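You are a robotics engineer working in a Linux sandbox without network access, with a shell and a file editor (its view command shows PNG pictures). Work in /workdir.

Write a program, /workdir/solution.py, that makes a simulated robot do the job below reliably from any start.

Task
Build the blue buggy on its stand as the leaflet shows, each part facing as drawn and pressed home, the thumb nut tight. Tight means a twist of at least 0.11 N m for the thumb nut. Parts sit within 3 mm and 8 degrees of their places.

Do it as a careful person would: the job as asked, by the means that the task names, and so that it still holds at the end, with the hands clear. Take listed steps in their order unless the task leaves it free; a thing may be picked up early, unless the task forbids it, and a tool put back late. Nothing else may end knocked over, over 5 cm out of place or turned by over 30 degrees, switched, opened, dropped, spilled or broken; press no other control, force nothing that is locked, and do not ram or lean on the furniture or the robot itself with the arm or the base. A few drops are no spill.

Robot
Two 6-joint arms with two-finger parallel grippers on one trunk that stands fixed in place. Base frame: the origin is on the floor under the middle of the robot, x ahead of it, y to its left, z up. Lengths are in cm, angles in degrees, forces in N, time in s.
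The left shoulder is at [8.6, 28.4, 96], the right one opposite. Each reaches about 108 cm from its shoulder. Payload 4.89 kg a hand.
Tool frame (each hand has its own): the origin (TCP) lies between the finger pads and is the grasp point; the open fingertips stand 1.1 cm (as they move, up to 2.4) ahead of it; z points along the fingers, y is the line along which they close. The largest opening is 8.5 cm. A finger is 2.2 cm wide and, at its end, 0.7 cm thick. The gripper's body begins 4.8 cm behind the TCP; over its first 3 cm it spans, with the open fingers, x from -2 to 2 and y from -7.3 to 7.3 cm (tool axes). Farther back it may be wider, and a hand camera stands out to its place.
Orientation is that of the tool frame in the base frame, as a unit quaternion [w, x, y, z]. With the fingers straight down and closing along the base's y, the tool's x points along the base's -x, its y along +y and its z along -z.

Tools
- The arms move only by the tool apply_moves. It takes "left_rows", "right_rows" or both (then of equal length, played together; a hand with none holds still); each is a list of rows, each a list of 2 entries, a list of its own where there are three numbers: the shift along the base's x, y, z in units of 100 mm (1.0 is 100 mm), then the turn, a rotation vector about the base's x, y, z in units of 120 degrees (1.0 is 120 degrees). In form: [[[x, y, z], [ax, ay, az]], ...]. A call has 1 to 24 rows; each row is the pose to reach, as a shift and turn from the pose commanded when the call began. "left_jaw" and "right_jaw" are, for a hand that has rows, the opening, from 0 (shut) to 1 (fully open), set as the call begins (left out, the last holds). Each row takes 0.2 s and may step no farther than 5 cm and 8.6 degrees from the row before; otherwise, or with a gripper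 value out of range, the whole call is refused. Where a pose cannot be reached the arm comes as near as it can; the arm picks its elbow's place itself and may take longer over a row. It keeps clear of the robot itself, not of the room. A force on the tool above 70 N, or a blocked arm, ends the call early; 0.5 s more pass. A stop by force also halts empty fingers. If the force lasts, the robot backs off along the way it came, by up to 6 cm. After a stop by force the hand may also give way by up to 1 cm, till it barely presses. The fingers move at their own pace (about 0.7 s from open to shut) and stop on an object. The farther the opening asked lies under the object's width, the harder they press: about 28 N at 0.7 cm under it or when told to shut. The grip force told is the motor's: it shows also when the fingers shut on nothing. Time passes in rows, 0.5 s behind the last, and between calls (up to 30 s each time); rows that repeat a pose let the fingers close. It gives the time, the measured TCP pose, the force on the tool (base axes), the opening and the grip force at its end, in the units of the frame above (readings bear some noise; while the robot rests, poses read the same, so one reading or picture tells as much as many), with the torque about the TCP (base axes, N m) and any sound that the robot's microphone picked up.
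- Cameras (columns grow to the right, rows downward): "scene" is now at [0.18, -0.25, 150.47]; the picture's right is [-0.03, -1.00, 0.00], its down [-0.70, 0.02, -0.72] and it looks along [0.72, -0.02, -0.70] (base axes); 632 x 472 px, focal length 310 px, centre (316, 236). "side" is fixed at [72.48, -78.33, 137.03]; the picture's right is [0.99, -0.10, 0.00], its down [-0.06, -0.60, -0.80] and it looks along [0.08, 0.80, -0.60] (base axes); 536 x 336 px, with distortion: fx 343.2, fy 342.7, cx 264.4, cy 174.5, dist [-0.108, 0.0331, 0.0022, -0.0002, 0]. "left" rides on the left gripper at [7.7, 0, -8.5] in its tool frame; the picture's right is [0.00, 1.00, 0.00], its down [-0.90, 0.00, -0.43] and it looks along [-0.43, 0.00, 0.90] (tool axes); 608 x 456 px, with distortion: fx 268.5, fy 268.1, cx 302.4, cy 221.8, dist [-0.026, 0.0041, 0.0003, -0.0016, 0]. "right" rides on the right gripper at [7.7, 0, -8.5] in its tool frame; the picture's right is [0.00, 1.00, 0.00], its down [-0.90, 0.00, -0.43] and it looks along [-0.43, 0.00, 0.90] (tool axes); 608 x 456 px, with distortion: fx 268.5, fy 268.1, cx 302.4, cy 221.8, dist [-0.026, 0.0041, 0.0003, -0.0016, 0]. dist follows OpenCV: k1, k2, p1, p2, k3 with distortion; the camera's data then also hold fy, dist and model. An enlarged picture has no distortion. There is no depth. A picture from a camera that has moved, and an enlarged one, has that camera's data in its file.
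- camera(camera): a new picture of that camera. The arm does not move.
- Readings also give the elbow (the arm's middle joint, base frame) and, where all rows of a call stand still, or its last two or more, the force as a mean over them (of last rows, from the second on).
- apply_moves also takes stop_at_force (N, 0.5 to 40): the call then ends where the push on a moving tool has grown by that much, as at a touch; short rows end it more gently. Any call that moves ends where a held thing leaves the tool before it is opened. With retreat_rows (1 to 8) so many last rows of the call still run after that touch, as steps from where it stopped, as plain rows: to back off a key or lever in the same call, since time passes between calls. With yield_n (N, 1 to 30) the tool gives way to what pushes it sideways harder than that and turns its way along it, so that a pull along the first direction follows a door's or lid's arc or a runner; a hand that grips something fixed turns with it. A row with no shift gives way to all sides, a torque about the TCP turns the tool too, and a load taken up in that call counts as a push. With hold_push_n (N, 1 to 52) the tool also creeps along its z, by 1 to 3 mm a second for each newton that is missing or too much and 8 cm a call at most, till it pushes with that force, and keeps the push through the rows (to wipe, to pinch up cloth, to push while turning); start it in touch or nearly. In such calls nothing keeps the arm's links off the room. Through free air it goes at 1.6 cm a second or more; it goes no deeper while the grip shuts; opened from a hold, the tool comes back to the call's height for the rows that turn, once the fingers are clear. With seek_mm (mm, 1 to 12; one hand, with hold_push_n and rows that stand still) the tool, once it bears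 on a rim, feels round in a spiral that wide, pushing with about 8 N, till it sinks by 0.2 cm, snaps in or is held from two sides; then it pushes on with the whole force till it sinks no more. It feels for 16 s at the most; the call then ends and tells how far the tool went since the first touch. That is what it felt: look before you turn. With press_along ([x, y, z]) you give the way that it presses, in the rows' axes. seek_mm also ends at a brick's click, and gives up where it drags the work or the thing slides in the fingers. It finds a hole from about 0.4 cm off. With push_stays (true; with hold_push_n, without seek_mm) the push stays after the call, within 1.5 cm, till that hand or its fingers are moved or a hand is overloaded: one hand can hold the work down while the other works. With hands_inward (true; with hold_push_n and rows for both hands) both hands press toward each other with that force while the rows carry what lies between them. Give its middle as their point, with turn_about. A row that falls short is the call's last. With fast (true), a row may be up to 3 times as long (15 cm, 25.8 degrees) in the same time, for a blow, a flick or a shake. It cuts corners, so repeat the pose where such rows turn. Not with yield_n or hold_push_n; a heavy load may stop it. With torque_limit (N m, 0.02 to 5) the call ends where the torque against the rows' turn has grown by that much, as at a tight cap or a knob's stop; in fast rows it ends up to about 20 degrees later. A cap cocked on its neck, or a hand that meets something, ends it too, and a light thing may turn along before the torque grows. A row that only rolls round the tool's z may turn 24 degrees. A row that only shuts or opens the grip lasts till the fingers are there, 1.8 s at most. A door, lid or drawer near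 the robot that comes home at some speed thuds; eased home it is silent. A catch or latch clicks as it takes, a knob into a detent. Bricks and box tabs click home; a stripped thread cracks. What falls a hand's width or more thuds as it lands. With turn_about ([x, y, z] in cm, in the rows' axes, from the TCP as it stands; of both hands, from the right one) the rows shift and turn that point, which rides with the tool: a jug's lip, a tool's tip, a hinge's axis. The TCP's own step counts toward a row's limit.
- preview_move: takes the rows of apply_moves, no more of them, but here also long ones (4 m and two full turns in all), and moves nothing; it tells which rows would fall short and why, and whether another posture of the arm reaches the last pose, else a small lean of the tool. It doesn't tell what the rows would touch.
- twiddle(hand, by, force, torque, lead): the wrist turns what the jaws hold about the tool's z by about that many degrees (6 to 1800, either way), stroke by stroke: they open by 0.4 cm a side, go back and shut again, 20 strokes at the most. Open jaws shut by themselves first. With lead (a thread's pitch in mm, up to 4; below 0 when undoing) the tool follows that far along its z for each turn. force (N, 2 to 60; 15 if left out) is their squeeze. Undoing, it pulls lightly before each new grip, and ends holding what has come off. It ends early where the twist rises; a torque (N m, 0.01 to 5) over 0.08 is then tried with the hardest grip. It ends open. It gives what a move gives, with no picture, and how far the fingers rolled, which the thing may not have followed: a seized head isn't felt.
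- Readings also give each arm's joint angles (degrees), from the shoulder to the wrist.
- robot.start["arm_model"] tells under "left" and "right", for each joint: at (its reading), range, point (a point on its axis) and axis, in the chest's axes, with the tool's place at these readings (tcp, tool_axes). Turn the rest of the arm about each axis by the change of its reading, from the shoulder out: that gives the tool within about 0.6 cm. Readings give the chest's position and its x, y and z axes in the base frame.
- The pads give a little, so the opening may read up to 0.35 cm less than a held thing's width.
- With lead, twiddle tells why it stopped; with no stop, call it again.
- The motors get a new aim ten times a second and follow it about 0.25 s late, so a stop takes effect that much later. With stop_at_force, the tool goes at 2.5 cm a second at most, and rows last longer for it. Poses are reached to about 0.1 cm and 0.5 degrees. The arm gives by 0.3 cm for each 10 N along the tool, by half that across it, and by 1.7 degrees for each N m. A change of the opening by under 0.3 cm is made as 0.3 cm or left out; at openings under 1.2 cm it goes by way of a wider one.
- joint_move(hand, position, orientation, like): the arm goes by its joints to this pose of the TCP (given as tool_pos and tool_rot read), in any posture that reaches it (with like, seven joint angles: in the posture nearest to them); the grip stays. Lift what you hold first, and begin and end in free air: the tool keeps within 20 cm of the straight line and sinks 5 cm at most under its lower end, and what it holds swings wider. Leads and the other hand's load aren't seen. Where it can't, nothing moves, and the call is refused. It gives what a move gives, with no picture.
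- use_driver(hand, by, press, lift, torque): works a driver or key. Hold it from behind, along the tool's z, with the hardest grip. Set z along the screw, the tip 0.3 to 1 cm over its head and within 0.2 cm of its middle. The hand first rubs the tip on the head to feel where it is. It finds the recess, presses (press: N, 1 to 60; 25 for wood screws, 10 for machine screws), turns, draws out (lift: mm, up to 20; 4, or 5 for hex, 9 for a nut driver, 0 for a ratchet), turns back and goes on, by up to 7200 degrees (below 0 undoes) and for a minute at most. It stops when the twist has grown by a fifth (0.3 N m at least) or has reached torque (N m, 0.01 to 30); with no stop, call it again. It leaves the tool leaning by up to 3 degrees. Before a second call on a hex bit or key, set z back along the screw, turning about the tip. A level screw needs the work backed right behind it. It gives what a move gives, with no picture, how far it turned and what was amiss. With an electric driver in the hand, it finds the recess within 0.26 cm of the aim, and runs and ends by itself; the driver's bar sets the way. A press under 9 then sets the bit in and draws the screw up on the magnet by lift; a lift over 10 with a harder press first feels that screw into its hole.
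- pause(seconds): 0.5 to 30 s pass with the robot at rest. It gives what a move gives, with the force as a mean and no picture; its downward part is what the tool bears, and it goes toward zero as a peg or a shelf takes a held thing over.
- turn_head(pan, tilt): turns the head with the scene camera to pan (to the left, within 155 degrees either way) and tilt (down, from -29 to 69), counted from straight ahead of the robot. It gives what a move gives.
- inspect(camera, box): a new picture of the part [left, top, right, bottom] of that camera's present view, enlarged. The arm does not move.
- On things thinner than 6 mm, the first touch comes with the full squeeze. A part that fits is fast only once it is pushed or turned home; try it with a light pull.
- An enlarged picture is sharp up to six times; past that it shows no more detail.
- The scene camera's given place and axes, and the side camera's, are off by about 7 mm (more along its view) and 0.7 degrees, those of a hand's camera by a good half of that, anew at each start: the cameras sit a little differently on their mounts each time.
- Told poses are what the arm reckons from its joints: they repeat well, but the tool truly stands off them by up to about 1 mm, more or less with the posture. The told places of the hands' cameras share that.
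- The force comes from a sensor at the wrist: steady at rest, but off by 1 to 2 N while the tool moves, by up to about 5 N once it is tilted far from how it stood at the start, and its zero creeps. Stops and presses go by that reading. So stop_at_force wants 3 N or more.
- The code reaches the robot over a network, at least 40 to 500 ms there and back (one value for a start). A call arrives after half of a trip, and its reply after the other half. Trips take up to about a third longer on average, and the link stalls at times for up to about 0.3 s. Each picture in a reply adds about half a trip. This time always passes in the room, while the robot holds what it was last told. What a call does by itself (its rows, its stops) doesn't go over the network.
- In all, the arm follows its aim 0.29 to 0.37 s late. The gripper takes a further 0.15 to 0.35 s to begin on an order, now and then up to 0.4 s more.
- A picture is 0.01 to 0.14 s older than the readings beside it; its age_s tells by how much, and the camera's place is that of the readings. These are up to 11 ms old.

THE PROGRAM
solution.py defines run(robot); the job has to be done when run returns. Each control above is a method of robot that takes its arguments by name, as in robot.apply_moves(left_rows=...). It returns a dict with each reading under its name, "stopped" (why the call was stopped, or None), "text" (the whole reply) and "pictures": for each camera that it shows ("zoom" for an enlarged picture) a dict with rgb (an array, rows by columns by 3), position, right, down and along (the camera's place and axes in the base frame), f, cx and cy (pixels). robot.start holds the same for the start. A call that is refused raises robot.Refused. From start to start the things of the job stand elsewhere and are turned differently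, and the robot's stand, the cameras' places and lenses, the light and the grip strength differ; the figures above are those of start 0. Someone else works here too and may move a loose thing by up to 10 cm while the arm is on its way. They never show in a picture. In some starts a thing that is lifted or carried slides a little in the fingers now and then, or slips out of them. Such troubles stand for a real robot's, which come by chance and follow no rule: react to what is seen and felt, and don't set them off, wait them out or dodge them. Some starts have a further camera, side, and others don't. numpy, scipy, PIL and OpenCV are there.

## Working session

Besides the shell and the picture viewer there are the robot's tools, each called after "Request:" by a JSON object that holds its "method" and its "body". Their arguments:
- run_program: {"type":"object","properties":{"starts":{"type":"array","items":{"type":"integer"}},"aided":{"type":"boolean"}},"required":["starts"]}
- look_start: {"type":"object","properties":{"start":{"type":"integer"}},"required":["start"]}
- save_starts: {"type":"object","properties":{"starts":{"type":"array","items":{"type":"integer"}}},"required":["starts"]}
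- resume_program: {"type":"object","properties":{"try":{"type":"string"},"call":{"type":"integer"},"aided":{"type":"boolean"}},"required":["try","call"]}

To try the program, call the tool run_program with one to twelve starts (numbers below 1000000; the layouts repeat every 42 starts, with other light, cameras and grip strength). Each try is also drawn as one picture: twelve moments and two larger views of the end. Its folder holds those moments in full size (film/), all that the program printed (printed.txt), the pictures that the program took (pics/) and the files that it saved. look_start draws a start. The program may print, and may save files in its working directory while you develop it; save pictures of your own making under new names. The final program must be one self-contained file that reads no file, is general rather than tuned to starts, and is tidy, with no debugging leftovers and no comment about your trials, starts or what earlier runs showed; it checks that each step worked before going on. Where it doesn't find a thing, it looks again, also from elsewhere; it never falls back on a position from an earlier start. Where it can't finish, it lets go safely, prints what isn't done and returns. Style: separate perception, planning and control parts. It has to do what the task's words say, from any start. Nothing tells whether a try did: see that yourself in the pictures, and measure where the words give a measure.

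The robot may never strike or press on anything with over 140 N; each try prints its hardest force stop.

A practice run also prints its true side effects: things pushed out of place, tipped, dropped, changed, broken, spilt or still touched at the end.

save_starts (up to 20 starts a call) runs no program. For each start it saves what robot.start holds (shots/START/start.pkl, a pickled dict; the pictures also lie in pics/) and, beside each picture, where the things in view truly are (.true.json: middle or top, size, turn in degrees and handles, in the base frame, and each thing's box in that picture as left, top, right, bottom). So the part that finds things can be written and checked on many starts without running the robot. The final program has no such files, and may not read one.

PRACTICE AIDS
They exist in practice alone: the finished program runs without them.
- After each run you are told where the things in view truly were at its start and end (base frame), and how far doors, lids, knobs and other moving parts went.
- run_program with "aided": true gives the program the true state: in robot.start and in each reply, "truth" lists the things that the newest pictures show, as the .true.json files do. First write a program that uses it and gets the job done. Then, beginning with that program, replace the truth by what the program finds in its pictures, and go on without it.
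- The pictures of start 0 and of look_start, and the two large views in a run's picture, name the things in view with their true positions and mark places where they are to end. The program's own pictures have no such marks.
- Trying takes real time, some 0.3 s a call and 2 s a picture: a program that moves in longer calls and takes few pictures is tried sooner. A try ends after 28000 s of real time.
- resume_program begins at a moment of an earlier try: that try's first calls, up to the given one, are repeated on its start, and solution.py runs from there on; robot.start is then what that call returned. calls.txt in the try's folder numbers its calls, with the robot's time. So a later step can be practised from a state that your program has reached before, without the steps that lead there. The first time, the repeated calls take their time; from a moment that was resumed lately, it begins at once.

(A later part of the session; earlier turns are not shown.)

```bash
cd /workdir; ls; ls src dev | head -100; diff -r src dev/src_032 && echo same; wc -l dev/final_032.py
```

```text
dev
pics
runs
shots
solution.py
src
start0
stats.py
v.png
v1.png
v2.png
v3.png
dev:
a1.py
build.py
c1.py
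cal_009_start0.pkl
cal_010_start15.pkl
cal_010_start22.pkl
cal_010_start6.pkl
cal_010_start9.pkl
d1.py
d2.py
d3.py
d4.py
d5.py
d6.py
d7.py
d8.py
d9.py
d_right.npy
data.py
dims.py
drops.py
e1.py
e40.py
e41.py
e42.py
e43.py
e44.py
e_right.npy
ed.py
env.py
ev.sh
f1.py
f2.py
f3.py
final_032.py
fs.py
h1.py
ins.py
ins2.py
ins3.py
ins4.py
ins5.py
ins6.py
k0.py
k1.py
kin0.py
lg.sh
lib0.py
m1.py
m2.py
models0.py
p1.py
p2.py
p3.py
p4.py
p5.py
p6.py
p_battery.json
p_chassis.json
p_clamp.json
p_controller.json
p_lamp.json
p_lcard.json
p_motor.json
p_nut.json
p_rcard.json
p_receiver.json
p_sensor.json
p_shield.json
p_stand.json
p_wheel.json
paints0.py
pk.py
poses.pkl
pz.py
r1.py
r10.py
r11.py
r12.py
r13.py
r14.py
r15.py
r16.py
r17.py
r18.py
r19.py
r2.py
r20.py
r21.py
r22.py
r3.py
r30.py
r31.py
r32.py
r33.py
r34.py
r35.py
r36.py
r4.py
same
2932 dev/final_032.py
```

```bash
cd /workdir; cat src/24_world.py; cat src/50_scout.py
```

```text
@dataclass(eq=False)
class Thing:
    """Something on the table, and its pose if that is known.

    A part is fast once it has snapped in or is tight, and fitted once it has been checked.
    It's unread while its mark hasn't been seen. It keeps a record of which way up it has been
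    laid down, of the widths of holds that have failed, and of the ways that pushes didn't go.
    """
    shape: Shape
    pose: np.ndarray = None
    slot: Slot = None
    doubtful: bool = False
    unread: bool = False
    fast: bool = False
    fitted: bool = False
    laid: tuple = ()
    missed_widths: tuple = ()
    blocked_ways: tuple = ()

    @property
    def kind(self):
        return self.slot.kind

    @property
    def middle(self):
        return apply(self.pose, self.shape.middle)

    @property
    def half_turns(self):
        """Its pose, and the one that only a mark tells from it."""
        return self.pose @ pose(rot=turn(Z, [0, 180]))


class World:
    """What is believed about the table and the things on it."""

    USUAL_TABLE_HEIGHT = 74.0

    def __init__(self):
        self.chassis, self.stand = Thing(CHASSIS), Thing(STAND)
        self.cards = {side: Thing(shape) for side, shape in CARDS.items()}
        self.parts = [Thing(slot.kind.shape, slot=slot) for slot in SLOTS]
        self.level = self.USUAL_TABLE_HEIGHT
        self.edge = self.wall = None
        self.bare_places = np.zeros((0, 2))

    def things(self, *but):
        """The shapes and poses of all that has been found."""
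        return [(thing.shape, thing.pose)
                for thing in (self.chassis, self.stand, *self.cards.values(), *self.parts)
                if thing.pose is not None and thing not in but]

    def goal(self, part):
        return self.chassis.pose @ part.slot.place

    def way_in(self, part):
        return self.chassis.pose[:3, :3] @ part.slot.way

    def set_up(self, chassis):
        """Takes the chassis, level on its stand, as the measure of the table and the left wall."""
        self.chassis.pose = self.stand.pose = chassis
        self.level, self.wall = chassis[2, 3] - STAND_HEIGHT, chassis[1, 3] + ROOM_TO_WALL

    def move_chassis(self, where):
        """Moves the buggy and its stand over the table."""
        where = levelled(shifted(where, Z * (self.chassis.pose - where)[2, 3]))
        change = where @ inverse(self.chassis.pose)
        for thing in (self.chassis, self.stand, *(part for part in self.parts if part.fitted)):
            thing.pose = change @ thing.pose

    def floor_under(self, point):
        """The height of the table, card or chassis plate at a place."""
        if np.all(abs(apply(inverse(self.chassis.pose), point)[:2]) < (10, 5)):
            return self.level + STAND_HEIGHT
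        on_card = any(np.all(abs(apply(inverse(card.pose), point)[:2]) < (11.5, 10))
                      for card in self.cards.values() if card.pose is not None)
        return self.level + CARD_THICKNESS * on_card

    def settle(self, part):
        """Raises a part out of the floor, if it has been measured a little too low."""
        foot = min(apply(part.pose, part.shape.outline), key=lambda point: point[2])
        depth = self.floor_under(foot) - foot[2]
        if 0 < depth < 0.2:
            part.pose = shifted(part.pose, depth * Z)

    def floors_near(self, point):
        """The heights at which a thing near a place may rest."""
        floors = [self.floor_under(point + 2 * shift) - self.level for shift in (X, Y, -X, -Y)]
        highest = min(3.2 * max(floors) + 0.4, STAND_HEIGHT + 4.5)
        return self.level + np.arange(min(*floors, CARD_THICKNESS), highest, 0.3)

    def resting_places(self):
        """Points on the bare table and on the cards."""
        on_card = grid(np.arange(-8, 9), np.arange(-7, 8), [CARD_THICKNESS])
        return np.concatenate([np.insert(self.bare_places, 2, self.level, axis=1),
                               *(apply(card.pose, on_card) for card in self.cards.values())])

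    def within_work_area(self, points):
        across = points[..., :2] - self.chassis.pose[:2, 3]
        return (points[..., 0] > self.edge) & (across[..., 0] < 30) & (abs(across[..., 1]) < 56)


def blobs(strength, width, count):
    """The pixels where a map, blurred to this width, peaks highest."""
    smooth = cv2.GaussianBlur(strength, (0, 0), width)
    highest = ndimage.maximum_filter(smooth, int(3 * width))
    peaks = np.argwhere((smooth == highest) & (smooth > 0.04))
    return peaks[np.argsort(-smooth[tuple(peaks.T)])[:count], ::-1]


def unexplained(view, paint, things):
    """The chance of a paint at each pixel, save where known things show that paint."""
    chance = paint_chances(view, cv2.GaussianBlur(view.rgb, (0, 0), 0.8))[..., PAINTS.index(paint)]
    chance = np.ascontiguousarray(chance)
    for shape, where in [*things, *view.blockers]:
        for solid in shape.solids:
            if paint == solid.paint or paint == 'white' and solid.paint == 'silver':
                corners = apply(where, solid.corners)
                hull = cv2.convexHull(view.project(corners).clip(-4000, 4000).astype(np.int32))
                border = 2 * (solid.rounding + 0.15) * view.scale(corners.mean(0))
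                cv2.fillConvexPoly(chance, hull, 0)
                cv2.polylines(chance, [hull], True, 0, int(np.clip(border, 1, 60)))
    return chance


def spot_chassis(view, level):
    """Places in a wide picture where a blue plate may lie."""
    places = grid(np.arange(45, 115, 1.0), np.arange(-60, 60, 1.0), [level + STAND_HEIGHT])
    pixels = view.project(places).reshape(70, 120, 2)
    blue = paint_chances(view, view.sample(pixels))[..., PAINTS.index('blue')]
    plate = cv2.blur(blue, (9, 17)) - cv2.blur(blue, (21, 31))
    return [places[row * 120 + column] for column, row in blobs(plate, 2, 4)]


def find_chassis(view, near, reach):
    """The best fit of the bare chassis with the top of its plate near a point."""
    floors = near[2] - 0.3 + np.linspace(-0.7, 0.7, 7) * min(reach, 3)
    best = finder(CHASSIS).lying([view], near + Z * CHASSIS.middle[2], reach,
                                 turn(Z, np.arange(-12, 13, 2)), floors, 4)
    for shares in ((-0.04, -0.02, 0, 0.02, 0.04), (-0.01, 0, 0.01)):
        starts = [shifted(levelled(best.pose), share * (best.pose[:3, 3] - view.eye))
                  for share in shares]
        best = max(best, *(judge([view], CHASSIS, start, 0.3) for start in starts),
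                   key=lambda fit: fit.edges)
    return best


def sight_chassis(views, near):
    """The views in which the bare chassis is clearly made out, each with its own fit."""
    fits = [find_chassis(view, near, 3) for view in views]
    near = max(fits, key=lambda fit: fit.edges).pose[:3, 3]
    fits = [fit if fit.edges > 0.65 else find_chassis(view, near, 0.8)
            for view, fit in zip(views, fits)]
    return [(view, fit) for view, fit in zip(views, fits) if fit.edges > 0.55]


def track_chassis(views, world, reach):
    """The fit of the chassis, with the parts on it, within reach of where it's believed to be."""
    believed = world.chassis.pose

    def fit(where):
        change = where @ inverse(believed)
        others = [(part.shape, change @ part.pose if part.fitted else part.pose)
                  for part in world.parts if part.pose is not None]
        return judge(views, CHASSIS, where, 0.3, belief(where, 0.5, 1), others, 1200)

    best = fit(believed)
    if best.edges < 0.55:
        rotations = turn(Z, np.arange(-3 * reach, 3 * reach + 1, 2)) @ believed[:3, :3]
        found = finder(CHASSIS).lying(views, world.chassis.middle, reach, rotations,
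                                      believed[2, 3] + np.array([-0.3, 0.1]), 4)
        best = max(best, fit(best.pose), fit(found.pose), key=lambda f: f.evidence)
    return best


def calibrate(sightings, chassis):
    """Solves for the cameras' errors and the chassis' pose, from its fits in many views."""
    cameras = list({view.camera: None for view, _ in sightings})
    floor = np.diag([0.03 ** 2] * 3 + [0.002 ** 2] * 3)
    rows = [(view, inverse(view.pose) @ fit.pose, np.linalg.inv(np.linalg.cholesky(
        np.linalg.inv(fit.information + 1e-3 * np.eye(6)) + floor))) for view, fit in sightings]

    def misfits(twists):
        where, *errors = twists.reshape(-1, 6)
        out = [(errors / np.array([0.5] * 3 + [0.009] * 3)).ravel()]
        for view, local, weight in rows:
            seen = view.told @ twisted(np.eye(4), errors[cameras.index(view.camera)]) @ local
            out.append(weight @ twist_between(twisted(chassis, where), seen))
        return np.concatenate(out)

    solved = least_squares(misfits, np.zeros(6 + 6 * len(cameras)), loss='soft_l1', f_scale=2)
    where, *errors = solved.x.reshape(-1, 6)
    for camera, error in zip(cameras, errors):
        camera.error = twisted(np.eye(4), error)
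    return twisted(chassis, where)


def find_table_edge(view, world):
    """The x of the table's front edge: the first line across the picture before the stand."""
    x, y = world.chassis.pose[:2, 3]
    xs, ys = np.arange(x - 13, x - 23, -0.1), np.arange(y - 16, y + 16, 0.5)
    pixels = view.project(grid(ys, xs, [world.level])[:, [1, 0, 2]])
    colours = np.log(view.sample(pixels.reshape(len(ys), -1, 2)) + 10)
    steps = norm(np.median(ndimage.gaussian_filter1d(colours, 1.5, axis=1, order=1), axis=0))
    return xs[np.argmax(steps > 0.3 * steps.max())]


def find_bare_places(views, world):
    """Places near the front edge around which the pictures show nothing but table."""
    xs = world.edge + np.arange(0.6, 22, 0.25)
    ys = world.chassis.pose[1, 3] + np.arange(-50, 50, 0.25)
    places, bare = grid(xs, ys, [world.level]), np.zeros((len(xs), len(ys)), bool)
    for view in views:
        colours = view.sample(view.project(places).reshape(*bare.shape, 2))
        features = colour_features(cv2.blur(colours, (3, 3)) / view.camera.white)
        plain = (norm(features[..., :2]) < 0.05) & (features[..., 2] > -0.7)
        bare |= plain & view.shows(places).reshape(bare.shape)
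    roomy = ndimage.distance_transform_edt(np.pad(bare, 1))[1:-1, 1:-1] * 0.25 > 3
    return places.reshape(*bare.shape, 3)[::4, ::4, :2][roomy[::4, ::4]]


def find_card(view, side, world):
    """The best fit of the parts card that lies to one side of the chassis."""
    shape, near = CARDS[side], world.chassis.pose[:3, 3] + SIDES[side] * 21 * Y
    others = world.things(world.cards[side], *world.parts)
    return finder(shape).lying([view], np.r_[near[:2], world.level + shape.middle[2]], 9,
                               turn(Z, np.arange(-24, 25, 2)), [world.level], 3, others)


def fit_card(views, card, world):
    """Refines a card's pose; it lies flat on the table."""
    flat = levelled(shifted(card.pose, Z * (world.level - card.pose[2, 3])))
    return judge(views, card.shape, flat, 0.3, belief(flat, (1, 1, 0.02), (0.05, 0.05, 3)),
                 world.things(card))


def overlaps(shape, where, things):
    """Whether a fair share of the shape would lie inside other things."""
    points = apply(where, 0.8 * shape.skin_points[:80] + 0.2 * shape.middle)
    return any((other.depths(apply(inverse(there), points)).max(1) > 0.05).mean() > 0.15
               for other, there in things
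               if norm(apply(there, other.middle) - where[:3, 3]) < other.radius + shape.radius)


def find_loose(views, part, world):
    """Fits of a part at the places where its key paint shows and no known thing explains it."""
    others, shape, fits = world.things(part), part.shape, []
    rotations = np.concatenate([any_rotation()[::2], spins(part.kind.rests, 10)])
    for view in views:
        scale = view.scale(view.on_level(view.size / 2, world.level))
        chance = unexplained(view, part.kind.key_paint, others)
        places = view.on_level(grid(*map(np.arange, chance.shape))[:, ::-1], world.level + 1)
        chance *= world.within_work_area(places).reshape(chance.shape)
        labels, _ = ndimage.label(chance > 0.5)
        vast = np.bincount(labels.ravel()) > 12 * (shape.radius * scale) ** 2
        chance[ndimage.binary_dilation(vast[labels] & (labels > 0), iterations=4)] = 0
        for pixel in blobs(chance, 0.3 * shape.radius * scale, 3):
            floor = world.floor_under(view.on_level(pixel, world.level + STAND_HEIGHT + 1))
            if floor < world.level + STAND_HEIGHT:
                floor = world.floor_under(view.on_level(pixel, world.level + 1))
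            near, reach = view.on_level(pixel, floor + 1), 0.6 + 0.4 * shape.radius
            fits.append(finder(shape).lying([view], near, reach, rotations, [floor], 6, others))
    distinct = []
    for fit in sorted(fits, key=lambda fit: -fit.score):
        if fit.score > 0.6 and not overlaps(shape, fit.pose, others) and \
                all(apart(fit.pose, other.pose)[0] > 2.5 for other in distinct):
            distinct.append(fit)
    return distinct


def find_near(views, part, world):
    """The best fit of a part, in any posture, near where it's believed to be."""
    others, floors = world.things(part), world.floors_near(part.middle)
    believed = judge_lying(views, part.shape, part.pose, 0.3, floors[0], others)
    searched = finder(part.shape).lying(views, part.middle, 1.8, any_rotation(), floors, 14, others)
    return searched if searched.score > believed.score + 0.03 else believed


def mark_strength(view, mark, where, others):
    """From 1 where a part at this pose shows its mark to -1 where it lacks it; 0 if hidden."""
    spots = apply(where, mark.spots)
    seen = view.shows(spots, others)
    if seen.mean() < 0.4 or unit(view.eye - spots.mean(0)) @ where[:3, :3] @ mark.facing < 0.25:
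        return 0.0
    colours = colour_features(view.sample(view.project(spots[None, seen]))[0] / view.camera.white)
    if not mark.spoked:
        return min(np.mean(colours @ turn(Z, PAINT_COLOURS['orange'][0]) @ X) / 0.1 - 1, 1)
    bright, half = colours[:, 2], len(spots) // 12
    ripple = bright[half:-half] - (bright[2 * half:] + bright[:-2 * half]) / 2
    return min(abs(ripple).mean() / 0.065 - 1, 1)


def read_mark(views, part, world):
    """Gives a marked part the half turn that it may need; tells whether the pictures show which."""
    if part.kind.mark is None:
        return True
    kept, turned = (sum(mark_strength(view, part.kind.mark, where, world.things(part))
                        for view in views) for where in part.half_turns)
    if turned > kept + 0.4:
        part.pose = part.half_turns[1]
    return abs(kept - turned) > 0.4


def find_in_hand(view, part, tool, grip, others):
    """The fit of a held part, which the pads keep square to them but may let sink and turn."""
    def fit(where, degrees):
        prior = belief(where, (0.12, 0.1, 0.12), (1.2, degrees, 1.2), tool[:3, :3])
        return judge([view], part.shape, where, 0.2, prior, others)

    pads, held = tool @ pose(1.5 * Z), tool @ grip
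    rivals = [fit(shifted(held, -sunk * way_out(tool)), 2) for sunk in np.arange(0.2, 1.5, 0.2)]
    rivals += [fit(pads @ pose(rot=turn(Y, degrees)) @ inverse(pads) @ held, 6)
               for degrees in (-40, -25, -12, 12, 25, 40)]
    kept, slid = fit(held, 1.2), max(rivals, key=lambda f: f.evidence)
    return slid if slid.evidence > kept.evidence + 0.05 else kept


def misfit(part, chassis, where):
    """How far a part stands short of its place, how far aside, and by what angle it's turned."""
    place = part.slot.place
    local = part.kind.nearest_twin(inverse(chassis) @ where, place)
    offset = apply(place, part.shape.middle) - apply(local, part.shape.middle)
    return offset @ part.slot.way, norm(np.cross(offset, part.slot.way)), apart(local, place)[1]


# ======================================================================================
# The job
# ======================================================================================

class Scout:
    """Takes the cameras round to find the chassis, the cards and the parts."""

    HEAD_ANGLES = ((0, 42), (20, 42), (-20, 42), (0, 55), (0, 30))
    CALIBRATION_OUTLOOKS = ((100, 15), (30, 35), (10, 0), (-50, 20))
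    SWEEP_OUTLOOKS = ((-8, 8, 60), (8, 8, 60), (12, 26, 20), (-8, 30, 0))

    def __init__(self, link, world, arms):
        self.world, self.arms, self.head = world, arms, Head(link)

    def survey(self):
        world = self.world
        self.arms.park_both()
        front, fit = self._spot_chassis()
        world.set_up(levelled(fit.pose))
        world.edge = find_table_edge(front, world)
        sightings = [(front, fit)]
        for hand in self.arms.hands.values():
            sightings += self._calibration_round(hand)
        world.set_up(levelled(calibrate(sightings, world.chassis.pose)))
        world.edge = find_table_edge(front, world)
        overview = self._overlook()
        world.bare_places = find_bare_places(overview, world)
        for side, view in zip(SIDES, overview[:2]):
            overview += self._find_card(side, view)
        for side in reversed(SIDES):
            parts = [part for part in world.parts if part.slot.side == side]
            for part in sorted(parts, key=lambda p: (p.slot.holder is None, -p.shape.radius)):
                with suppress(Lost):
                    self.locate(part, overview)
        right, left = (part for part in world.parts if part.kind is LAMP)
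        if right.pose is not None and left.pose is not None and right.middle[1] > left.middle[1]:
            right.pose, left.pose = left.pose, right.pose

    def _spot_chassis(self):
        for angles in self.HEAD_ANGLES:
            wide = self.head.face(*angles)
            ahead = np.array([80, 0, self.world.level])
            learn_white([self.head.look(ahead, 30)])
            for near in spot_chassis(wide, self.world.level):
                view = self.head.look(near - 2 * Z, 22)
                fit = find_chassis(view, near, 4)
                if fit.good:
                    return view, fit
        raise Setback("the chassis isn't to be seen")

    def _tour(self, hand, outlooks, distance, half):
        """Views of points in the chassis' frame, from those outlooks that the arm gets to."""
        views = []
        for point, heading, lean in outlooks:
            target = apply(self.world.chassis.pose, point)
            rot = outlook(-SIDES[hand.side] * heading, lean)
            tool = sighting_poses(hand.mount, target, distance, rot)
            if np.isfinite(hand.arm.strain(hand.arm.solve(tool[None]))[0]):
                with suppress(Setback):
                    self.arms.travel(hand, tool, FULL_OPENING)
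                    views.append(hand.look(target, half))
        return views

    def _calibration_round(self, hand):
        """Fits of the chassis in views from several sides."""
        views = self._tour(hand, [(-X, *angles) for angles in self.CALIBRATION_OUTLOOKS], 28, 11)
        learn_white(views)
        sightings = sight_chassis(views, self.world.chassis.pose[:3, 3])
        if len(sightings) < 2:
            raise Setback(f"the {hand.side} camera doesn't make out the chassis")
        return sightings

    def _overlook(self):
        """The scene camera's views of the table to the right and to the left of the stand."""
        self.arms.park_both()
        middle = self.world.chassis.pose[:3, 3] - 3 * Z
        return [self.head.look(middle + 23 * sign * Y, 27) for sign in SIDES.values()]

    def _find_card(self, side, overview):
        """Finds a card and the holders on it; gives the hand camera's views of it."""
        world, card = self.world, self.world.cards[side]
        card.pose = find_card(overview, side, world).pose
        views = self.look_round(self.arms.hands[side], card, 2, 34, 17)
        fit = fit_card(views, card, world)
        if not fit.good:
            fit = max((find_card(view, side, world) for view in views), key=lambda f: f.score)
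            card.pose = fit.pose
            fit = fit_card(views, card, world)
        card.pose = fit.pose
        for part in world.parts:
            if part.slot.side == side and part.slot.holder is not None:
                part.pose = card.pose @ part.slot.holder
        return views

    def nearest_hand(self, point):
        """The hand on that side of the robot; near the middle, the one that is already out."""
        return max(self.arms.hands.values(),
                   key=lambda hand: SIDES[hand.side] * point[1] + 24 * self.arms.is_out(hand))

    def look_round(self, hand, thing, count, distance, half, earlier=()):
        """Pictures of a thing from several sides."""
        lookouts = Lookouts(hand.arm, hand.mount, Relief(self.world), thing,
                            self.world.things(thing), distance)
        if not len(lookouts.tools):
            raise Setback(f"the {hand.side} camera can't be brought there")
        views = list(earlier)
        for _ in range(count):
            tool = lookouts.best(hand.pose, [view.eye for view in views])
            self.arms.travel(hand, tool, FULL_OPENING)
            views.append(hand.look(thing.middle, half))
        return views

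    def look_closely(self, part):
        """Measures a part's pose, if it lies about where it's believed to."""
        hand, half = self.nearest_hand(part.middle), max(part.shape.radius + 2, 4.5)
        views, part.unread = [], False
        for count in (2, 1):
            views = self.look_round(hand, part, count, 23, half, views)
            fit = find_near(views, part, self.world)
            part.pose = part.kind.nearest_twin(fit.pose, part.pose)
            part.unread = not read_mark(views, part, self.world)
            if fit.score < 0.75 or fit.good and not part.unread:
                break
        if not fit.good or overlaps(part.shape, fit.pose, self.world.things(part)):
            part.pose = None
            return False
        self.world.settle(part)
        return True

    def _sweep(self, side):
        """A hand camera's views of the table and the chassis on its side."""
        outlooks = [((x, SIDES[side] * y, -3), heading, 5) for x, y, heading in self.SWEEP_OUTLOOKS]
        return self._tour(self.arms.hands[side], outlooks, 33, 18)

    def _look_about(self, where):
        """Wide views of the place where a part was last known to be."""
        spot = Thing(NUT.shape, where)
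        return self.look_round(self.nearest_hand(spot.middle), spot, 2, 33, 16)

    def locate(self, part, overview=()):
        """Finds a loose part: where it's believed to be, else wherever its like shows."""
        last, side, tried = part.pose, part.slot.side, []
        if last is not None and self.look_closely(part):
            return
        other = next(s for s in SIDES if s != side)
        for take_views in (lambda: overview, lambda: () if last is None else self._look_about(last),
                           self._overlook, partial(self._sweep, side), partial(self._sweep, other)):
            fits = find_loose(take_views(), part, self.world)
            fits.sort(key=lambda fit: -fit.score - 0.5 * (
                SIDES[side] * (fit.pose[1, 3] - self.world.chassis.pose[1, 3]) > 0))
            for fit in [f for f in fits if all(apart(f.pose, t)[0] > 1.5 for t in tried)][:3]:
                tried.append(fit.pose)
                part.pose = fit.pose
                if self.look_closely(part):
                    return
        raise Lost(f"the {part.slot.name} isn't to be found")

    def locate_chassis(self):
        chassis = self.world.chassis
        for hand in self.arms.hands.values():
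            fit = track_chassis(self.look_round(hand, chassis, 2, 32, 18), self.world, 11)
            if fit.edges > 0.45:
                self.world.move_chassis(fit.pose)
                chassis.doubtful = False
                return
        raise Lost("the chassis isn't to be found")

    def inspect(self, part):
        """Measures how a part that has been put into its slot sits there."""
        world = self.world
        views = self.look_round(self.nearest_hand(part.middle), part, 2, 23, part.shape.radius + 4)
        chassis = track_chassis(views, world, 2.5)
        if chassis.edges < 0.45:
            world.chassis.doubtful = True
            raise Setback("the chassis isn't where it was")
        goal = chassis.pose @ part.slot.place
        distance, degrees = apart(goal, world.goal(part))
        if distance > 0.25 or degrees > 1.5:
            world.move_chassis(chassis.pose)
        fit = max((judge(views, part.shape, start, 0.3, belief(start, 0.5, 8), world.things(part))
                   for start in (part.pose, part.kind.nearest_twin(goal, part.pose))),
                  key=lambda fit: fit.evidence)
        if not fit.confirmed:
            raise Setback("it doesn't show in its place")
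        part.pose = fit.pose
        read_mark(views, part, world)
        return misfit(part, chassis.pose, part.pose)
```

```bash
cd /workdir; cp dev/final_032.py solution.py; cat dev/r43.py; sed -n '/class Fit/,/^def judge_lying/p' src/20_views.py | head -150; grep -n "overlaps\|settle(" src/*.py
```

```text
from env import *
V,F=looks('033_start40')
for ns,s,l,T in F:
    if l=='find_near' and s=='controller':
        w=world_of(V[ns[-1]].rec['state']); p=w.parts[6]; shape=p.shape
        pts=apply(T,0.8*shape.skin_points[:80]+0.2*shape.middle)
        print(ns,T[:3,3],[round((o.depths(apply(inverse(t),pts)).max(1)>0.05).mean(),2) for o,t in w.things(p) if norm(apply(t,o.middle)-T[:3,3])<o.radius+shape.radius], 'level',w.level)
class Fit:
    """A pose found in pictures, how well it fits, and how sharply they fix it."""
    pose: np.ndarray
    edges: float
    information: np.ndarray
    seen: int
    paint: float = 0.0
    sunk: float = 0.0

    @property
    def score(self):
        return self.edges + self.paint - 0.5 * self.sunk

    @property
    def good(self):
        """Whether edges and colours agree; in shade or glare, many edges make up for colours."""
        return self.edges > 0.42 and self.paint > 0.3 and self.score > 0.95 or \
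            self.edges > 0.52 and self.paint > 0.15 and self.seen > 400

    @property
    def hidden(self):
        return self.seen < 50

    @property
    def confirmed(self):
        """Whether it bears out an expected pose; for that the edges do."""
        return self.good or self.edges > 0.5 and not self.hidden

    @property
    def evidence(self):
        return self.edges + 0.15 * np.log1p(self.seen)


def belief(where, shift, degrees, axes=np.eye(3)):
    """A prior: the pose, known to about these shifts along and angles about some axes."""
    spreads = np.r_[shift * np.ones(3), np.radians(degrees) * np.ones(3)]
    frame = np.kron(np.eye(2), axes) / spreads
    return where, frame @ frame.T


def levelled(where):
    return pose(where[:3, 3], shortest_turn(where[:3, 2], Z) @ where[:3, :3])


def refine(views, shape, where, spread=0.2, prior=None, others=(), most=400):
    """Fits the shape's edges to the pictures, starting from a pose about spread off.

    The prior is a pose and the information matrix of a twist away from it.
    """
    loose = np.diag([1.0] * 3 + [shape.radius ** 2] * 3)
    spreads = [s for s in (0.3, 0.18, 0.1) if s <= spread] + [0.055, 0.035]
    for wide in spreads:
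        hits = [find_edges(v, shape, where, 2.5 * wide, others, most) for v in views]
        levers = np.concatenate([h.levers for h in hits])
        twist = np.zeros(6)
        for narrow in np.linspace(1, 0.6, 5) * wide:
            offsets, trust = np.concatenate([h.match(twist, narrow) for h in hits], axis=1)
            information = (levers.T * trust) @ levers / 0.15 ** 2
            matrix, vector = information + 4 * loose, levers.T @ (trust * offsets) / 0.15 ** 2
            if prior is not None:
                matrix = matrix + prior[1]
                vector = vector + prior[1] @ twist_between(where, prior[0])
            twist = np.linalg.solve(matrix, vector)
        where = twisted(where, twist)
    found = sum(h.match(twist, 0.035)[1].sum() for h in hits)
    return Fit(where, found / max(sum(h.weights.sum() for h in hits), 20), information, len(levers))

src/24_world.py:81:    def settle(self, part):
src/24_world.py:239:def overlaps(shape, where, things):
src/24_world.py:267:        if fit.score > 0.6 and not overlaps(shape, fit.pose, others) and \
src/50_scout.py:126:        if not fit.good or overlaps(part.shape, fit.pose, self.world.things(part)):
src/50_scout.py:129:        self.world.settle(part)
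```

```bash
cd /workdir; cat src/10_kit.py
```

```text
# ======================================================================================
# The kit: what its parts look like, how they can be held, and where they belong
# ======================================================================================
# Each part is drawn as it sits on the buggy: x to the rear, y to the robot's left, z up.

# Hue, chroma and log brightness against the bare table, and the spread of each.
PAINT_COLOURS = {
    'table': (0, 0.0, -0.08, 0.012, 0.012, 0.2),
    'card': (53, 0.153, -0.32, 0.017, 0.011, 0.3),
    'pink': (20, 0.135, -0.3, 0.025, 0.018, 0.45),
    'black': (0, 0.0, -1.2, 0.04, 0.03, 0.35),
    'white': (48, 0.02, 0.36, 0.02, 0.013, 0.18),
    'silver': (60, 0.03, -0.3, 0.3, 0.3, 3.0),
    'red': (30, 0.47, -0.6, 0.11, 0.025, 0.38),
    'orange': (49, 0.35, -0.45, 0.045, 0.018, 0.45),
    'yellow': (70, 0.34, -0.35, 0.05, 0.025, 0.45),
    'gold': (62, 0.27, -0.6, 0.09, 0.03, 0.4),
    'green': (166, 0.19, -0.65, 0.08, 0.028, 0.3),
    'teal': (-149, 0.2, -0.45, 0.06, 0.018, 0.33),
    'blue': (-114, 0.25, -0.4, 0.06, 0.025, 0.3),
}
PAINTS = list(PAINT_COLOURS)
SIDES = {'right': -1, 'left': 1}
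BOTH = (-1, 1)
STAND_HEIGHT = 4.7
CARD_THICKNESS = 0.6
ROOM_TO_WALL = 72


def pin_row(x, count, zs):
    return [box(about(x, 0.032), about(0.254 * (k - (count - 1) / 2), 0.032), zs, 'gold')
            for k in range(count)]


def pole_marks(x, y, arm, stroke, face):
    """A minus at y and a plus opposite it."""
    return [solid for s in BOTH for solid in (
        box(about(x, stroke), about(s * y, arm), decal(face), 'white'),
        box((x + s * stroke, x + s * arm), about(-y, stroke), decal(face), 'white'))]


def chassis_solids():
    plate = [(x, s * y, z) for x, y in ((-10, 3.8), (-9.3, 5), (10, 5)) for s in BOTH
             for z in (0, -0.3)]
    solids = [Solid(np.array(plate, float), 'blue')]
    for s in BOTH:
        solids += walls((-0.585, 6.385), (s * 2.525, s * 4.978), (0, 0.68), 0.23, 'black')
        solids += walls(about(-8.5, 0.565), about(s * 3.8, 0.565), (0, 1), 0.24, 'black')
        for centre in ((-4.6, s * 2.45), (-2.8, s * 2.45)):
            solids += [disc(2, centre, 0.3, (0, 0.8), 'white', 16),
                       lathe(2, centre, [(0.145, 0.8), (0.145, 1.13), (0.07, 1.3)], 'white', 16)]
    return solids + walls(about(8.3, 1.223), about(0, 3.078), (0, 1.18), 0.23, 'black') + [
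        box(about(8.3, 1.11), (-3.1, -2.88), (0, 1.21), 'red'),
        box(about(-8.5, 0.155), about(0, 0.54), (0, 0.85), 'black'),
        box(about(0.5, 0.155), about(0, 0.795), (0.3, 1.14), 'black'),
        box(about(0.5, 0.45), about(0, 0.99), (0, 0.3), 'black'),
        box(about(3.9, 0.49), about(0, 0.49), (0, 2.88), 'black'),
        lathe(2, (3.9, 0), [(0.25, 2.88), (0.25, 3.84), (0.15, 4)], 'silver', 16),
        box((-4.19, -3.21), (3.17, 4.64), decal(0), 'white'),
        *[box(about(8.3, 0.35), about(y, 0.2), decal(0), 'gold') for y in (-0.8, 0, 0.8)],
        *pole_marks(8.3, 3.8, 0.37, 0.1, 0)]


def stand_solids():
    solids = [box((-9.5, 10.9), about(0, 6.2), (-STAND_HEIGHT, -4), 'black'),
              box((-9.2, -7.4), about(0, 1.5), (-4, -0.3), 'card'),
              box((10.06, 10.7), about(0, 3), (-4, 0.3), 'card')]
    for x, s in itertools.product((-4.3, 9.1), BOTH):
        solids += [box(about(x, 0.8), (s * 3, s * 5.8), (-4, -0.3), 'card'),
                   box(about(x, 0.8), (s * 5.07, s * 5.8), (-0.3, 0.3), 'card')]
    return solids


def card_solids(side):
    def block(x, y, half_x, half_y, top):
        return box(about(x, half_x), about(y, half_y), (face, top), 'pink')

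    face = CARD_THICKNESS
    solids = [box((-11.5, 11.5), (-10, 10), (0, face), 'card'),
              block(-8.2, -side * 6.8, 0.69, 0.69, 1.7),
              *walls((3.35, 10.45), (side * 3.98, side * 6.52), (face, 1.05), 0.25, 'pink'),
              *walls((4.6, 9.4), (-side * 2.98, -side * 6.02), (face, 1.15), 0.35, 'pink')]
    if side < 0:
        return solids + [block(-0.8, -5.2, 2.15, 2.28, 1.7), block(-8.2, -6.4, 0.5, 1.1, 1.7)]
    return solids + [block(-0.8, 5, 1.65, 2.27, 1.7), block(-1.6, -4.5, 0.38, 1.9, 2.2),
                     block(-0.8, -4.5, 0.36, 0.88, 1.7), block(-8.2, 0.5, 1.48, 0.48, 1.4),
                     block(-8.2, 6.5, 1.48, 0.48, 1.4)]


def motor_solids():
    """The right motor, about its shaft; turned over, it is the left one."""
    return [box((-2.61, 1.09), about(0, 0.95), about(0, 1.1), 'yellow', 0.14),
            box((-4.81, -2.61), about(0, 0.745), about(0, 1.015), 'silver', 0.5),
            box((-5.03, -2.61), about(0, 0.82), about(0, 0.29), 'white', 0.05),
            box((-5.31, -4.82), about(0, 0.753), about(0, 1.005), 'black', 0.2),
            lathe(1, (0, 0), [(0.268, -0.95), (0.268, -2.12), (0.158, -2.257)], 'white', 16)]


def clamp_solids():
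    return [solid for s in BOTH for solid in (
        box(about(0, 1), (s * 0.545, s * 4.7), about(0, 0.395), 'white'),
        box((s * 0.545, s), about(0, 0.545), about(0, 0.395), 'white'))]


def nut_solids():
    return [disc(2, (0, 0), 1.18, (-0.5, 0.5), 'red', 24), disc(2, (0, 0), 0.69, (-1, -0.5), 'red'),
            disc(2, (0, 0), 0.27, decal(0.5), 'black', 16),
            disc(2, (0, 0), 0.27, decal(-1, -1), 'black', 16)]


def wheel_solids():
    """The right wheel, with its spokes toward -y."""
    lip = [(2.08, 0.66), (2.793, 0.66), (2.793, 0.78), (2.58, 1.08), (2.08, 1.08)]
    lip = lathe(1, (0, 0), lip, 'black', 32).corners.reshape(5, 32, 3)
    return [lathe(1, (0, 0), [(2.58, -1.08), (2.795, -0.78), (2.795, 0.68)], 'black', 32),
            disc(1, (0, 0), 2.125, decal(-1.08, -1), 'yellow', 32),
            disc(1, (0, 0), 1.85, decal(-1.085, -1), 'yellow', 32),
            disc(1, (0, 0), 2.13, (0.58, 0.945), 'yellow', 32),
            disc(1, (0, 0), 0.595, (0.945, 1.095), 'yellow', 16),
            disc(1, (0, 0), 0.27, decal(1.095), 'gold', 12),
            *[Solid(lip[:, [k - 1, k]].reshape(-1, 3), 'black') for k in range(32)]]


def controller_solids():
    return [box(about(0, 2.105), about(0, 2.805), (-0.16, 0), 'green'),
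            box(about(-1.905, 0.14), about(0, 1.58), (0, 0.9), 'black'),
            box(about(1.905, 0.14), about(0, 2.08), (0, 0.9), 'black'),
            box(about(0, 0.485), (1.63, 3), (0, 0.67), 'silver'),
            box(about(0, 0.31), (-1.68, 0.875), (0, 0.58), 'black'),
            disc(2, (1.06, 1), 0.22, (0, 0.54), 'black', 12),
            *[disc(2, centre, 0.16, decal(0), 'black', 12)
              for centre in grid((-0.9, 0.9), (-2.45, 2.45))]]


def shield_solids():
    solids = [box(about(0, 2.1), about(0, 2.6), (-0.16, 0), 'red'),
              box(about(0, 1.095), (-0.42, 1.62), (0, 1.085), 'black'),
              box(about(0, 1.25), (-2.37, -1.73), (0, 0.69), 'blue'),
              box(about(0, 1.25), (-2.37, -1.84), (0.69, 0.98), 'blue'),
              *[disc(2, (x, -1.07), 0.22, (0, 0.705), 'black', 12) for x in BOTH]]
    for x, pins in ((-1.905, 12), (1.905, 16)):
        solids += [box(about(x, 0.125), about(0, 0.127 * pins), (-0.41, -0.16), 'black'),
                   box(about(x, 0.032), about(0, 0.127 * pins - 0.095), (-1.01, -0.41), 'gold')]
    return solids


def battery_solids():
    return [box(about(0, 0.952), about(0, 2.785), about(0, 1.39), 'orange', 0.2),
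            box(about(0, 0.96), (-2.81, -2.5), (0.13, 1.41), 'red', 0.12),
            *[box(decal(s * 0.952, s), about(0, 2.205), about(0, 0.805), 'white') for s in BOTH],
            *[box(about(0, 0.35), about(y, 0.2), decal(-1.39, -1), 'gold') for y in (-0.8, 0, 0.8)],
            *pole_marks(0, 2, 0.29, 0.085, 1.39)]


def receiver_solids():
    return [box(about(0, 0.69), about(0, 1.29), about(0, 0.745), 'black', 0.08),
            box(about(0, 0.12), about(0, 0.765), (-1, -0.745), 'black'),
            box(about(0, 0.555), about(0, 1.1), decal(0.745), 'white'),
            *pin_row(0, 6, (-1.6, -1))]


def sensor_solids():
    solids = [box(about(0, 0.08), about(0, 2.25), about(0, 1.045), 'teal'),
              box((0.08, 0.275), about(0, 1.7), about(0, 0.695), 'black'),
              box(about(0, 0.125), about(0, 0.505), (-1.3, -1.045), 'black'),
              *pin_row(0, 4, (-1.9, -1.3))]
    for centre in ((-1.3, 0), (1.3, 0)):
        solids += [disc(0, centre, 0.795, (-1.19, -0.08), 'silver'),
                   disc(0, centre, 0.645, decal(-1.19, -1), 'black')]
    return solids


def lamp_solids():
    return [lathe(0, (0, 0), [(0.795, -0.7), (0.8, 0.3), (0.6, 0.9)], 'white'),
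            lathe(0, (0, 0), [(0.67, -0.7), (0.5, -0.83)], 'yellow'),
            box(about(0.095, 0.545), about(0, 0.54), (-1.25, -0.76), 'white', 0.03),
            box(about(0.095, 0.293), about(0, 0.293), (-2.05, -1.25), 'white')]


@dataclass
class Pinch:
    """Two faces for the pads, across one axis of a block; holds are tried at every step round it.

    The block may be turned in the part's frame.
    """
    axis: int
    spans: tuple
    cost: float = 0.0
    step: float = 7.5
    block: np.ndarray = field(default_factory=lambda: np.eye(3))


@dataclass
class Mark:
    """What alone tells a part from its half turn about z: an orange patch or spokes on a face."""
    spots: np.ndarray
    facing: np.ndarray
    spoked: bool = False


@dataclass(eq=False)
class Kind:
    """A sort of part.

    It is told from afar by its key paint. It lies still with one of its rests turned upward,
    and let go with one of its leans turned upward, it tips over onto the first rest.
    It may turn about its axle, or by one of its turns, and look and fit the same.
    A finger presses it home at its press points.
    """
    shape: Shape
    key_paint: str
    pinches: list
    rests: list
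    press_points: list
    axle: np.ndarray = None
    turns: tuple = (np.eye(3),)
    mark: Mark = None
    leans: tuple = ()

    @property
    def ups(self):
        """The directions that may be turned upward when it is let go."""
        return np.array([*self.rests, *self.leans])

    def twins(self, where, step=20):
        """The poses that are as good as this one; about an axle, the first has its x level."""
        if self.axle is None:
            return where @ pose(rot=np.array(self.turns))
        level = np.cross(self.axle, where[2, :3])
        first = swing(self.axle, X, level if norm(level) > 0.1 else where[1, :3])
        return where @ pose(rot=turn(self.axle, first + np.arange(0, 360, step)))

    def nearest_twin(self, where, goal):
        """The twin of a pose that is least turned from the goal."""
        return max(self.twins(where, 1), key=lambda twin: np.sum(twin[:3, :3] * goal[:3, :3]))


MOTOR = Kind(
    Shape(motor_solids()), 'yellow',
    [Pinch(1, ((-2.5, -0.6), about(0, 0.95), about(0, 0.95))),
     Pinch(2, ((-2.5, -0.3), about(0, 0.8), about(0, 1.1)), 1),
     Pinch(0, ((-5.31, 1.09), about(0, 0.55), about(0, 0.8)), 3)],
    [Z, -Z, -Y], [(-1.7, 0, 0)])
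CLAMP = Kind(
    Shape(clamp_solids()), 'white',
    [Pinch(0, (about(0, 1), about(0, 1.1), about(0, 0.35))),
     Pinch(2, (about(0, 0.95), (1, 3.2), about(0, 0.395)), 3)],
    [Z], [(0, -2.6, 0), (0, 2.6, 0)], leans=(turn(Y, 55) @ Z,),
    turns=(np.eye(3), turn(X, 180), turn(Y, 180), turn(Z, 180)))
NUT = Kind(
    Shape(nut_solids()), 'red',
    [Pinch(0, (about(0, 1.19), (0, 0), about(0, 0.45)), step=3)],
    [Z, -Z, Y, unit((0, 1, 1))], [], axle=Z)
WHEEL = Kind(
    Shape(wheel_solids(), 0.13), 'yellow',
    [Pinch(0, (about(0, 2.8), about(0, 0.75), (0, 0))),
     Pinch(1, (about(0, 1), about(0, 1.08), (1.2, 2.4)), 4)],
    [-Y, Y, Z], [(0, 0, 0)], axle=Y,
    mark=Mark(turn(Y, np.arange(0, 360, 5)) @ (1.25, -1.1, 0), -Y, spoked=True))
CONTROLLER = Kind(
    Shape(controller_solids()), 'green',
    [Pinch(0, (about(0, 2.105), about(0, 1.1), (-0.16, 0))),
     Pinch(0, (about(0, 2.045), about(0, 1.1), (0.15, 0.9)), 2),
     Pinch(1, (about(0, 0.48), (-2.805, 3), (-0.16, 0.1)), 3)],
    [Z], [(0, -0.9, 0), (0, 2.2, 0)],
    leans=tuple(turn(axis, 66 * s) @ Z for axis in (X, Y) for s in BOTH))
SHIELD = Kind(
    Shape(shield_solids()), 'red',
    [Pinch(0, (about(0, 2.1), about(0, 1.1), (-0.16, 0)), 1),
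     Pinch(1, (about(0, 1.1), about(0, 2.6), (-0.16, 0)), 1),
     Pinch(0, (about(0, 1.095), (-0.4, 1.6), (0.15, 1.05)), 1),
     Pinch(1, (about(0, 1), (-2.37, 1.62), (0.15, 0.95)))],
    [Z], [(0, 0.3, 0)], leans=tuple(turn(X, 66 * s) @ Z for s in BOTH))
BATTERY = Kind(
    Shape(battery_solids()), 'orange',
    [Pinch(0, (about(0, 0.952), about(0, 1.1), about(0, 1.2))),
     Pinch(1, (about(0, 0.75), about(0, 2.8), about(0, 1.2)), 0.5),
     Pinch(2, (about(0, 0.75), about(0, 1.1), about(0, 1.39)))],
    [Z, X, -X, -Z], [(0, 0, 0)])
RECEIVER = Kind(
    Shape(receiver_solids(), 0.08), 'black',
    [Pinch(0, (about(0, 0.69), about(0, 1.2), about(0, 0.67))),
     Pinch(1, (about(0, 0.6), about(0, 1.29), about(0, 0.67))),
     Pinch(2, ((0, 0), about(0, 0.63), (-1.6, 0.745)), 4)],
    [X, -X, Y, -Y, -Z], [(0, 0, 0)],
    mark=Mark(grid((-0.25, 0, 0.25), (0.6, 0.72, 0.84), [0.75]), Z))
SENSOR = Kind(
    Shape(sensor_solids(), 0.08), 'teal',
    [Pinch(1, (about(0, 0.08), about(0, 2.25), about(0, 1))),
     Pinch(0, ((-1.19, 0.275), about(0, 1), about(0, 0.6)), 0.5),
     Pinch(1, ((-1.19, -0.25), about(0, 2.095), (0, 0)), 3),
     Pinch(2, ((0, 0), about(0, 0.38), (-1.9, 1.045)), 6)],
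    [X, -X], [(0, 0, 0)])
LAMP = Kind(
    Shape(lamp_solids(), 0.08), 'white',
    [Pinch(0, ((-0.83, 0.9), about(0, 0.25), about(0, 0.25))),
     Pinch(1, ((-0.65, 0.3), about(0, 0.8), (0, 0)), 1),
     Pinch(2, ((-0.2, 0.3), (0, 0), (-2.05, 0.8)), 3),
     *(Pinch(2, ((-0.2, 0.3), (0, 0), (-2.065, 0.8)), 4, block=turn(X, 11 * s)) for s in BOTH),
     Pinch(2, ((-0.39, -0.37), about(0, 0.2), (-2.05, 1)), 4, block=turn(Y, -21.7))],
    [turn(X, 11) @ Y, turn(X, -11) @ -Y, -X, turn(Y, -21.7) @ X, Y, -Y, Z], [(0.1, 0, 0)])

CHASSIS = Shape(chassis_solids(), 0.12)
STAND = Shape(stand_solids(), 0.4)
CARDS = {side: Shape(card_solids(sign), 0.3) for side, sign in SIDES.items()}


@dataclass(eq=False)
class Slot:
    """A place on the chassis, and the part for it.

    The part goes in along the way: loosely for the lead-in, then closely for the depth. Over the
    last of that, the bite, it has to be pressed till it snaps, or screwed on with a pitch (mm).
    It comes with the card on one side, in a holder at a known pose on it, or loose. The most force
    is less where a push bears outside the stand's supports and could tip the buggy.
    """
    name: str
    kind: Kind
    place: np.ndarray
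    depth: float
    bite: float
    side: str
    holder: np.ndarray = None
    way: np.ndarray = field(default_factory=lambda: -Z)
    pitch: float = 0.0
    lead_in: float = 0.0
    most_force: float = 32.0

    @property
    def sideways(self):
        return self.way[2] == 0

    @property
    def snaps(self):
        return self.bite > 0 and not self.pitch

    @property
    def hover(self):
        """How far from home the part is held to be lined up."""
        return self.depth + self.lead_in + 1.1

    @property
    def mouth(self):
        """How far from home the part is at most once it has entered."""
        return self.depth - (0.35 if self.pitch else 0.17)

    @property
    def too_deep(self):
        """A part that meets nothing till it's so near to home is beside its socket."""
        return 0.28 if self.bite > 0.2 else -0.2


OVER = turn(X, 180)
SLOTS = [
    Slot('right motor', MOTOR, pose((5.01, -3.75, 1.1)), 0.68, 0, 'right', pose((9, -5.25, 1.7))),
    Slot('left motor', MOTOR, pose((5.01, 3.75, 1.1), OVER), 0.68, 0, 'left',
         pose((9, 5.25, 1.7), OVER)),
    Slot('motor clamp', CLAMP, pose((3.9, 0, 2.6)), 0.68, 0, 'left', pose((-8.2, 3.5, 1.8)),
         lead_in=1.12),
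    Slot('thumb nut', NUT, pose((3.9, 0, 4)), 1.0, 0.38, 'right', pitch=0.8),
    Slot('right wheel', WHEEL, pose((5.01, -6.24, 1.1)), 0.65, 0.15, 'right',
         pose((7, 4.5, 3.4)), Y, lead_in=0.3),
    Slot('left wheel', WHEEL, pose((5.01, 6.24, 1.1), OVER), 0.65, 0.15, 'left',
         pose((7, -4.5, 3.4), OVER), -Y, lead_in=0.3),
    Slot('controller', CONTROLLER, pose((-3.7, 0, 0.96)), 0.5, 0.15, 'left', pose((-0.8, 5, 1.86))),
    Slot('driver shield', SHIELD, pose((-3.7, 0, 2.25)), 0.6, 0.42, 'right'),
    Slot('battery pack', BATTERY, pose((8.3, 0, 1.4)), 1.2, 0.22, 'right'),
    Slot('receiver', RECEIVER, pose((0.5, 0, 2.14)), 0.6, 0.3, 'right'),
    Slot('distance sensor', SENSOR, pose((-8.5, 0, 2.15)), 0.6, 0.22, 'left'),
    Slot('right lamp', LAMP, pose((-8.595, -3.8, 2.25)), 0.8, 0.35, 'right', most_force=20),
    Slot('left lamp', LAMP, pose((-8.595, 3.8, 2.25)), 0.8, 0.35, 'left', most_force=20),
]


# The gripper, in the tool frame.
FULL_OPENING = 8.5
PAD_HALF_WIDTH, PAD_LENGTH = 1.1, 3.75
WRIST_RADIUS, ARM_RADIUS = 6.0, 11.0
DOWN = np.diag([-1.0, 1.0, -1.0])
TOWARD_CAMERA = unit((7.7, 0, -10))


def fingertip(gap):
    """How far the fingertips stand ahead of the tool's centre at this opening."""
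    return np.sqrt(5.75 ** 2 - (gap / 2 - 0.55) ** 2) - 3.3


def finger_solids(gap, sweep=0.0):
    """The pads and their backings, with the room that they sweep in opening a little."""
    tip, inner, outer = fingertip(gap), gap / 2, gap / 2 + sweep
    outline = [(0.8, tip), (1.02, tip - 0.08), (1.1, tip - 0.3), (1.1, tip - PAD_LENGTH)]
    return [solid for s in BOTH for solid in (
        Solid(np.array([(t * x, s * y, z) for x, z in outline for t in BOTH
                        for y in (inner, outer + 0.75)]), 'black'),
        box(about(0, 0.8), (s * (inner + 0.7), s * (outer + 1.35)), (tip - PAD_LENGTH, tip - 0.5),
            'black'))]


def hand_solids(gap):
    """The linkage, the body with its fittings, and the camera."""
    tip, half = fingertip(gap), gap / 2
    linkage = [(1.35, half + 0.05, tip - 3.75), (1.35, half + 1.4, tip - 3.5),
               (1.2, half + 3.1, tip - 4.3), (1.2, 6.3 + 0.25 * half, -7.2 - 0.5 * half),
               (1.95, half * 0.7 + 1.6, tip - 6), (1.95, 4, -10), (1.95, 0.6, -7)]
    return [Solid(np.array([(t * x, s * y, z) for x, y, z in linkage for t in BOTH]), 'black')
            for s in BOTH] + [
        box(about(0, 1.95), about(0, 4.2), (-10.5, -4.8), 'black'),
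        disc(2, (0, 0), 4, (-21, -10.2), 'black', 12),
        box((-5.4, -3), about(0, 1.6), (-12.3, -8.8), 'black'),
        box((-4.7, -3), about(0, 0.7), (-18.5, -17.1), 'black'),
        box((3.5, 9.7), about(0, 1.55), (-12.4, -8.7), 'black')]


@lru_cache(64)
def gripper_shape(gap):
    """What a hand's own camera sees of it."""
    return Shape(finger_solids(gap) + hand_solids(gap)[:3], 1.0)
```

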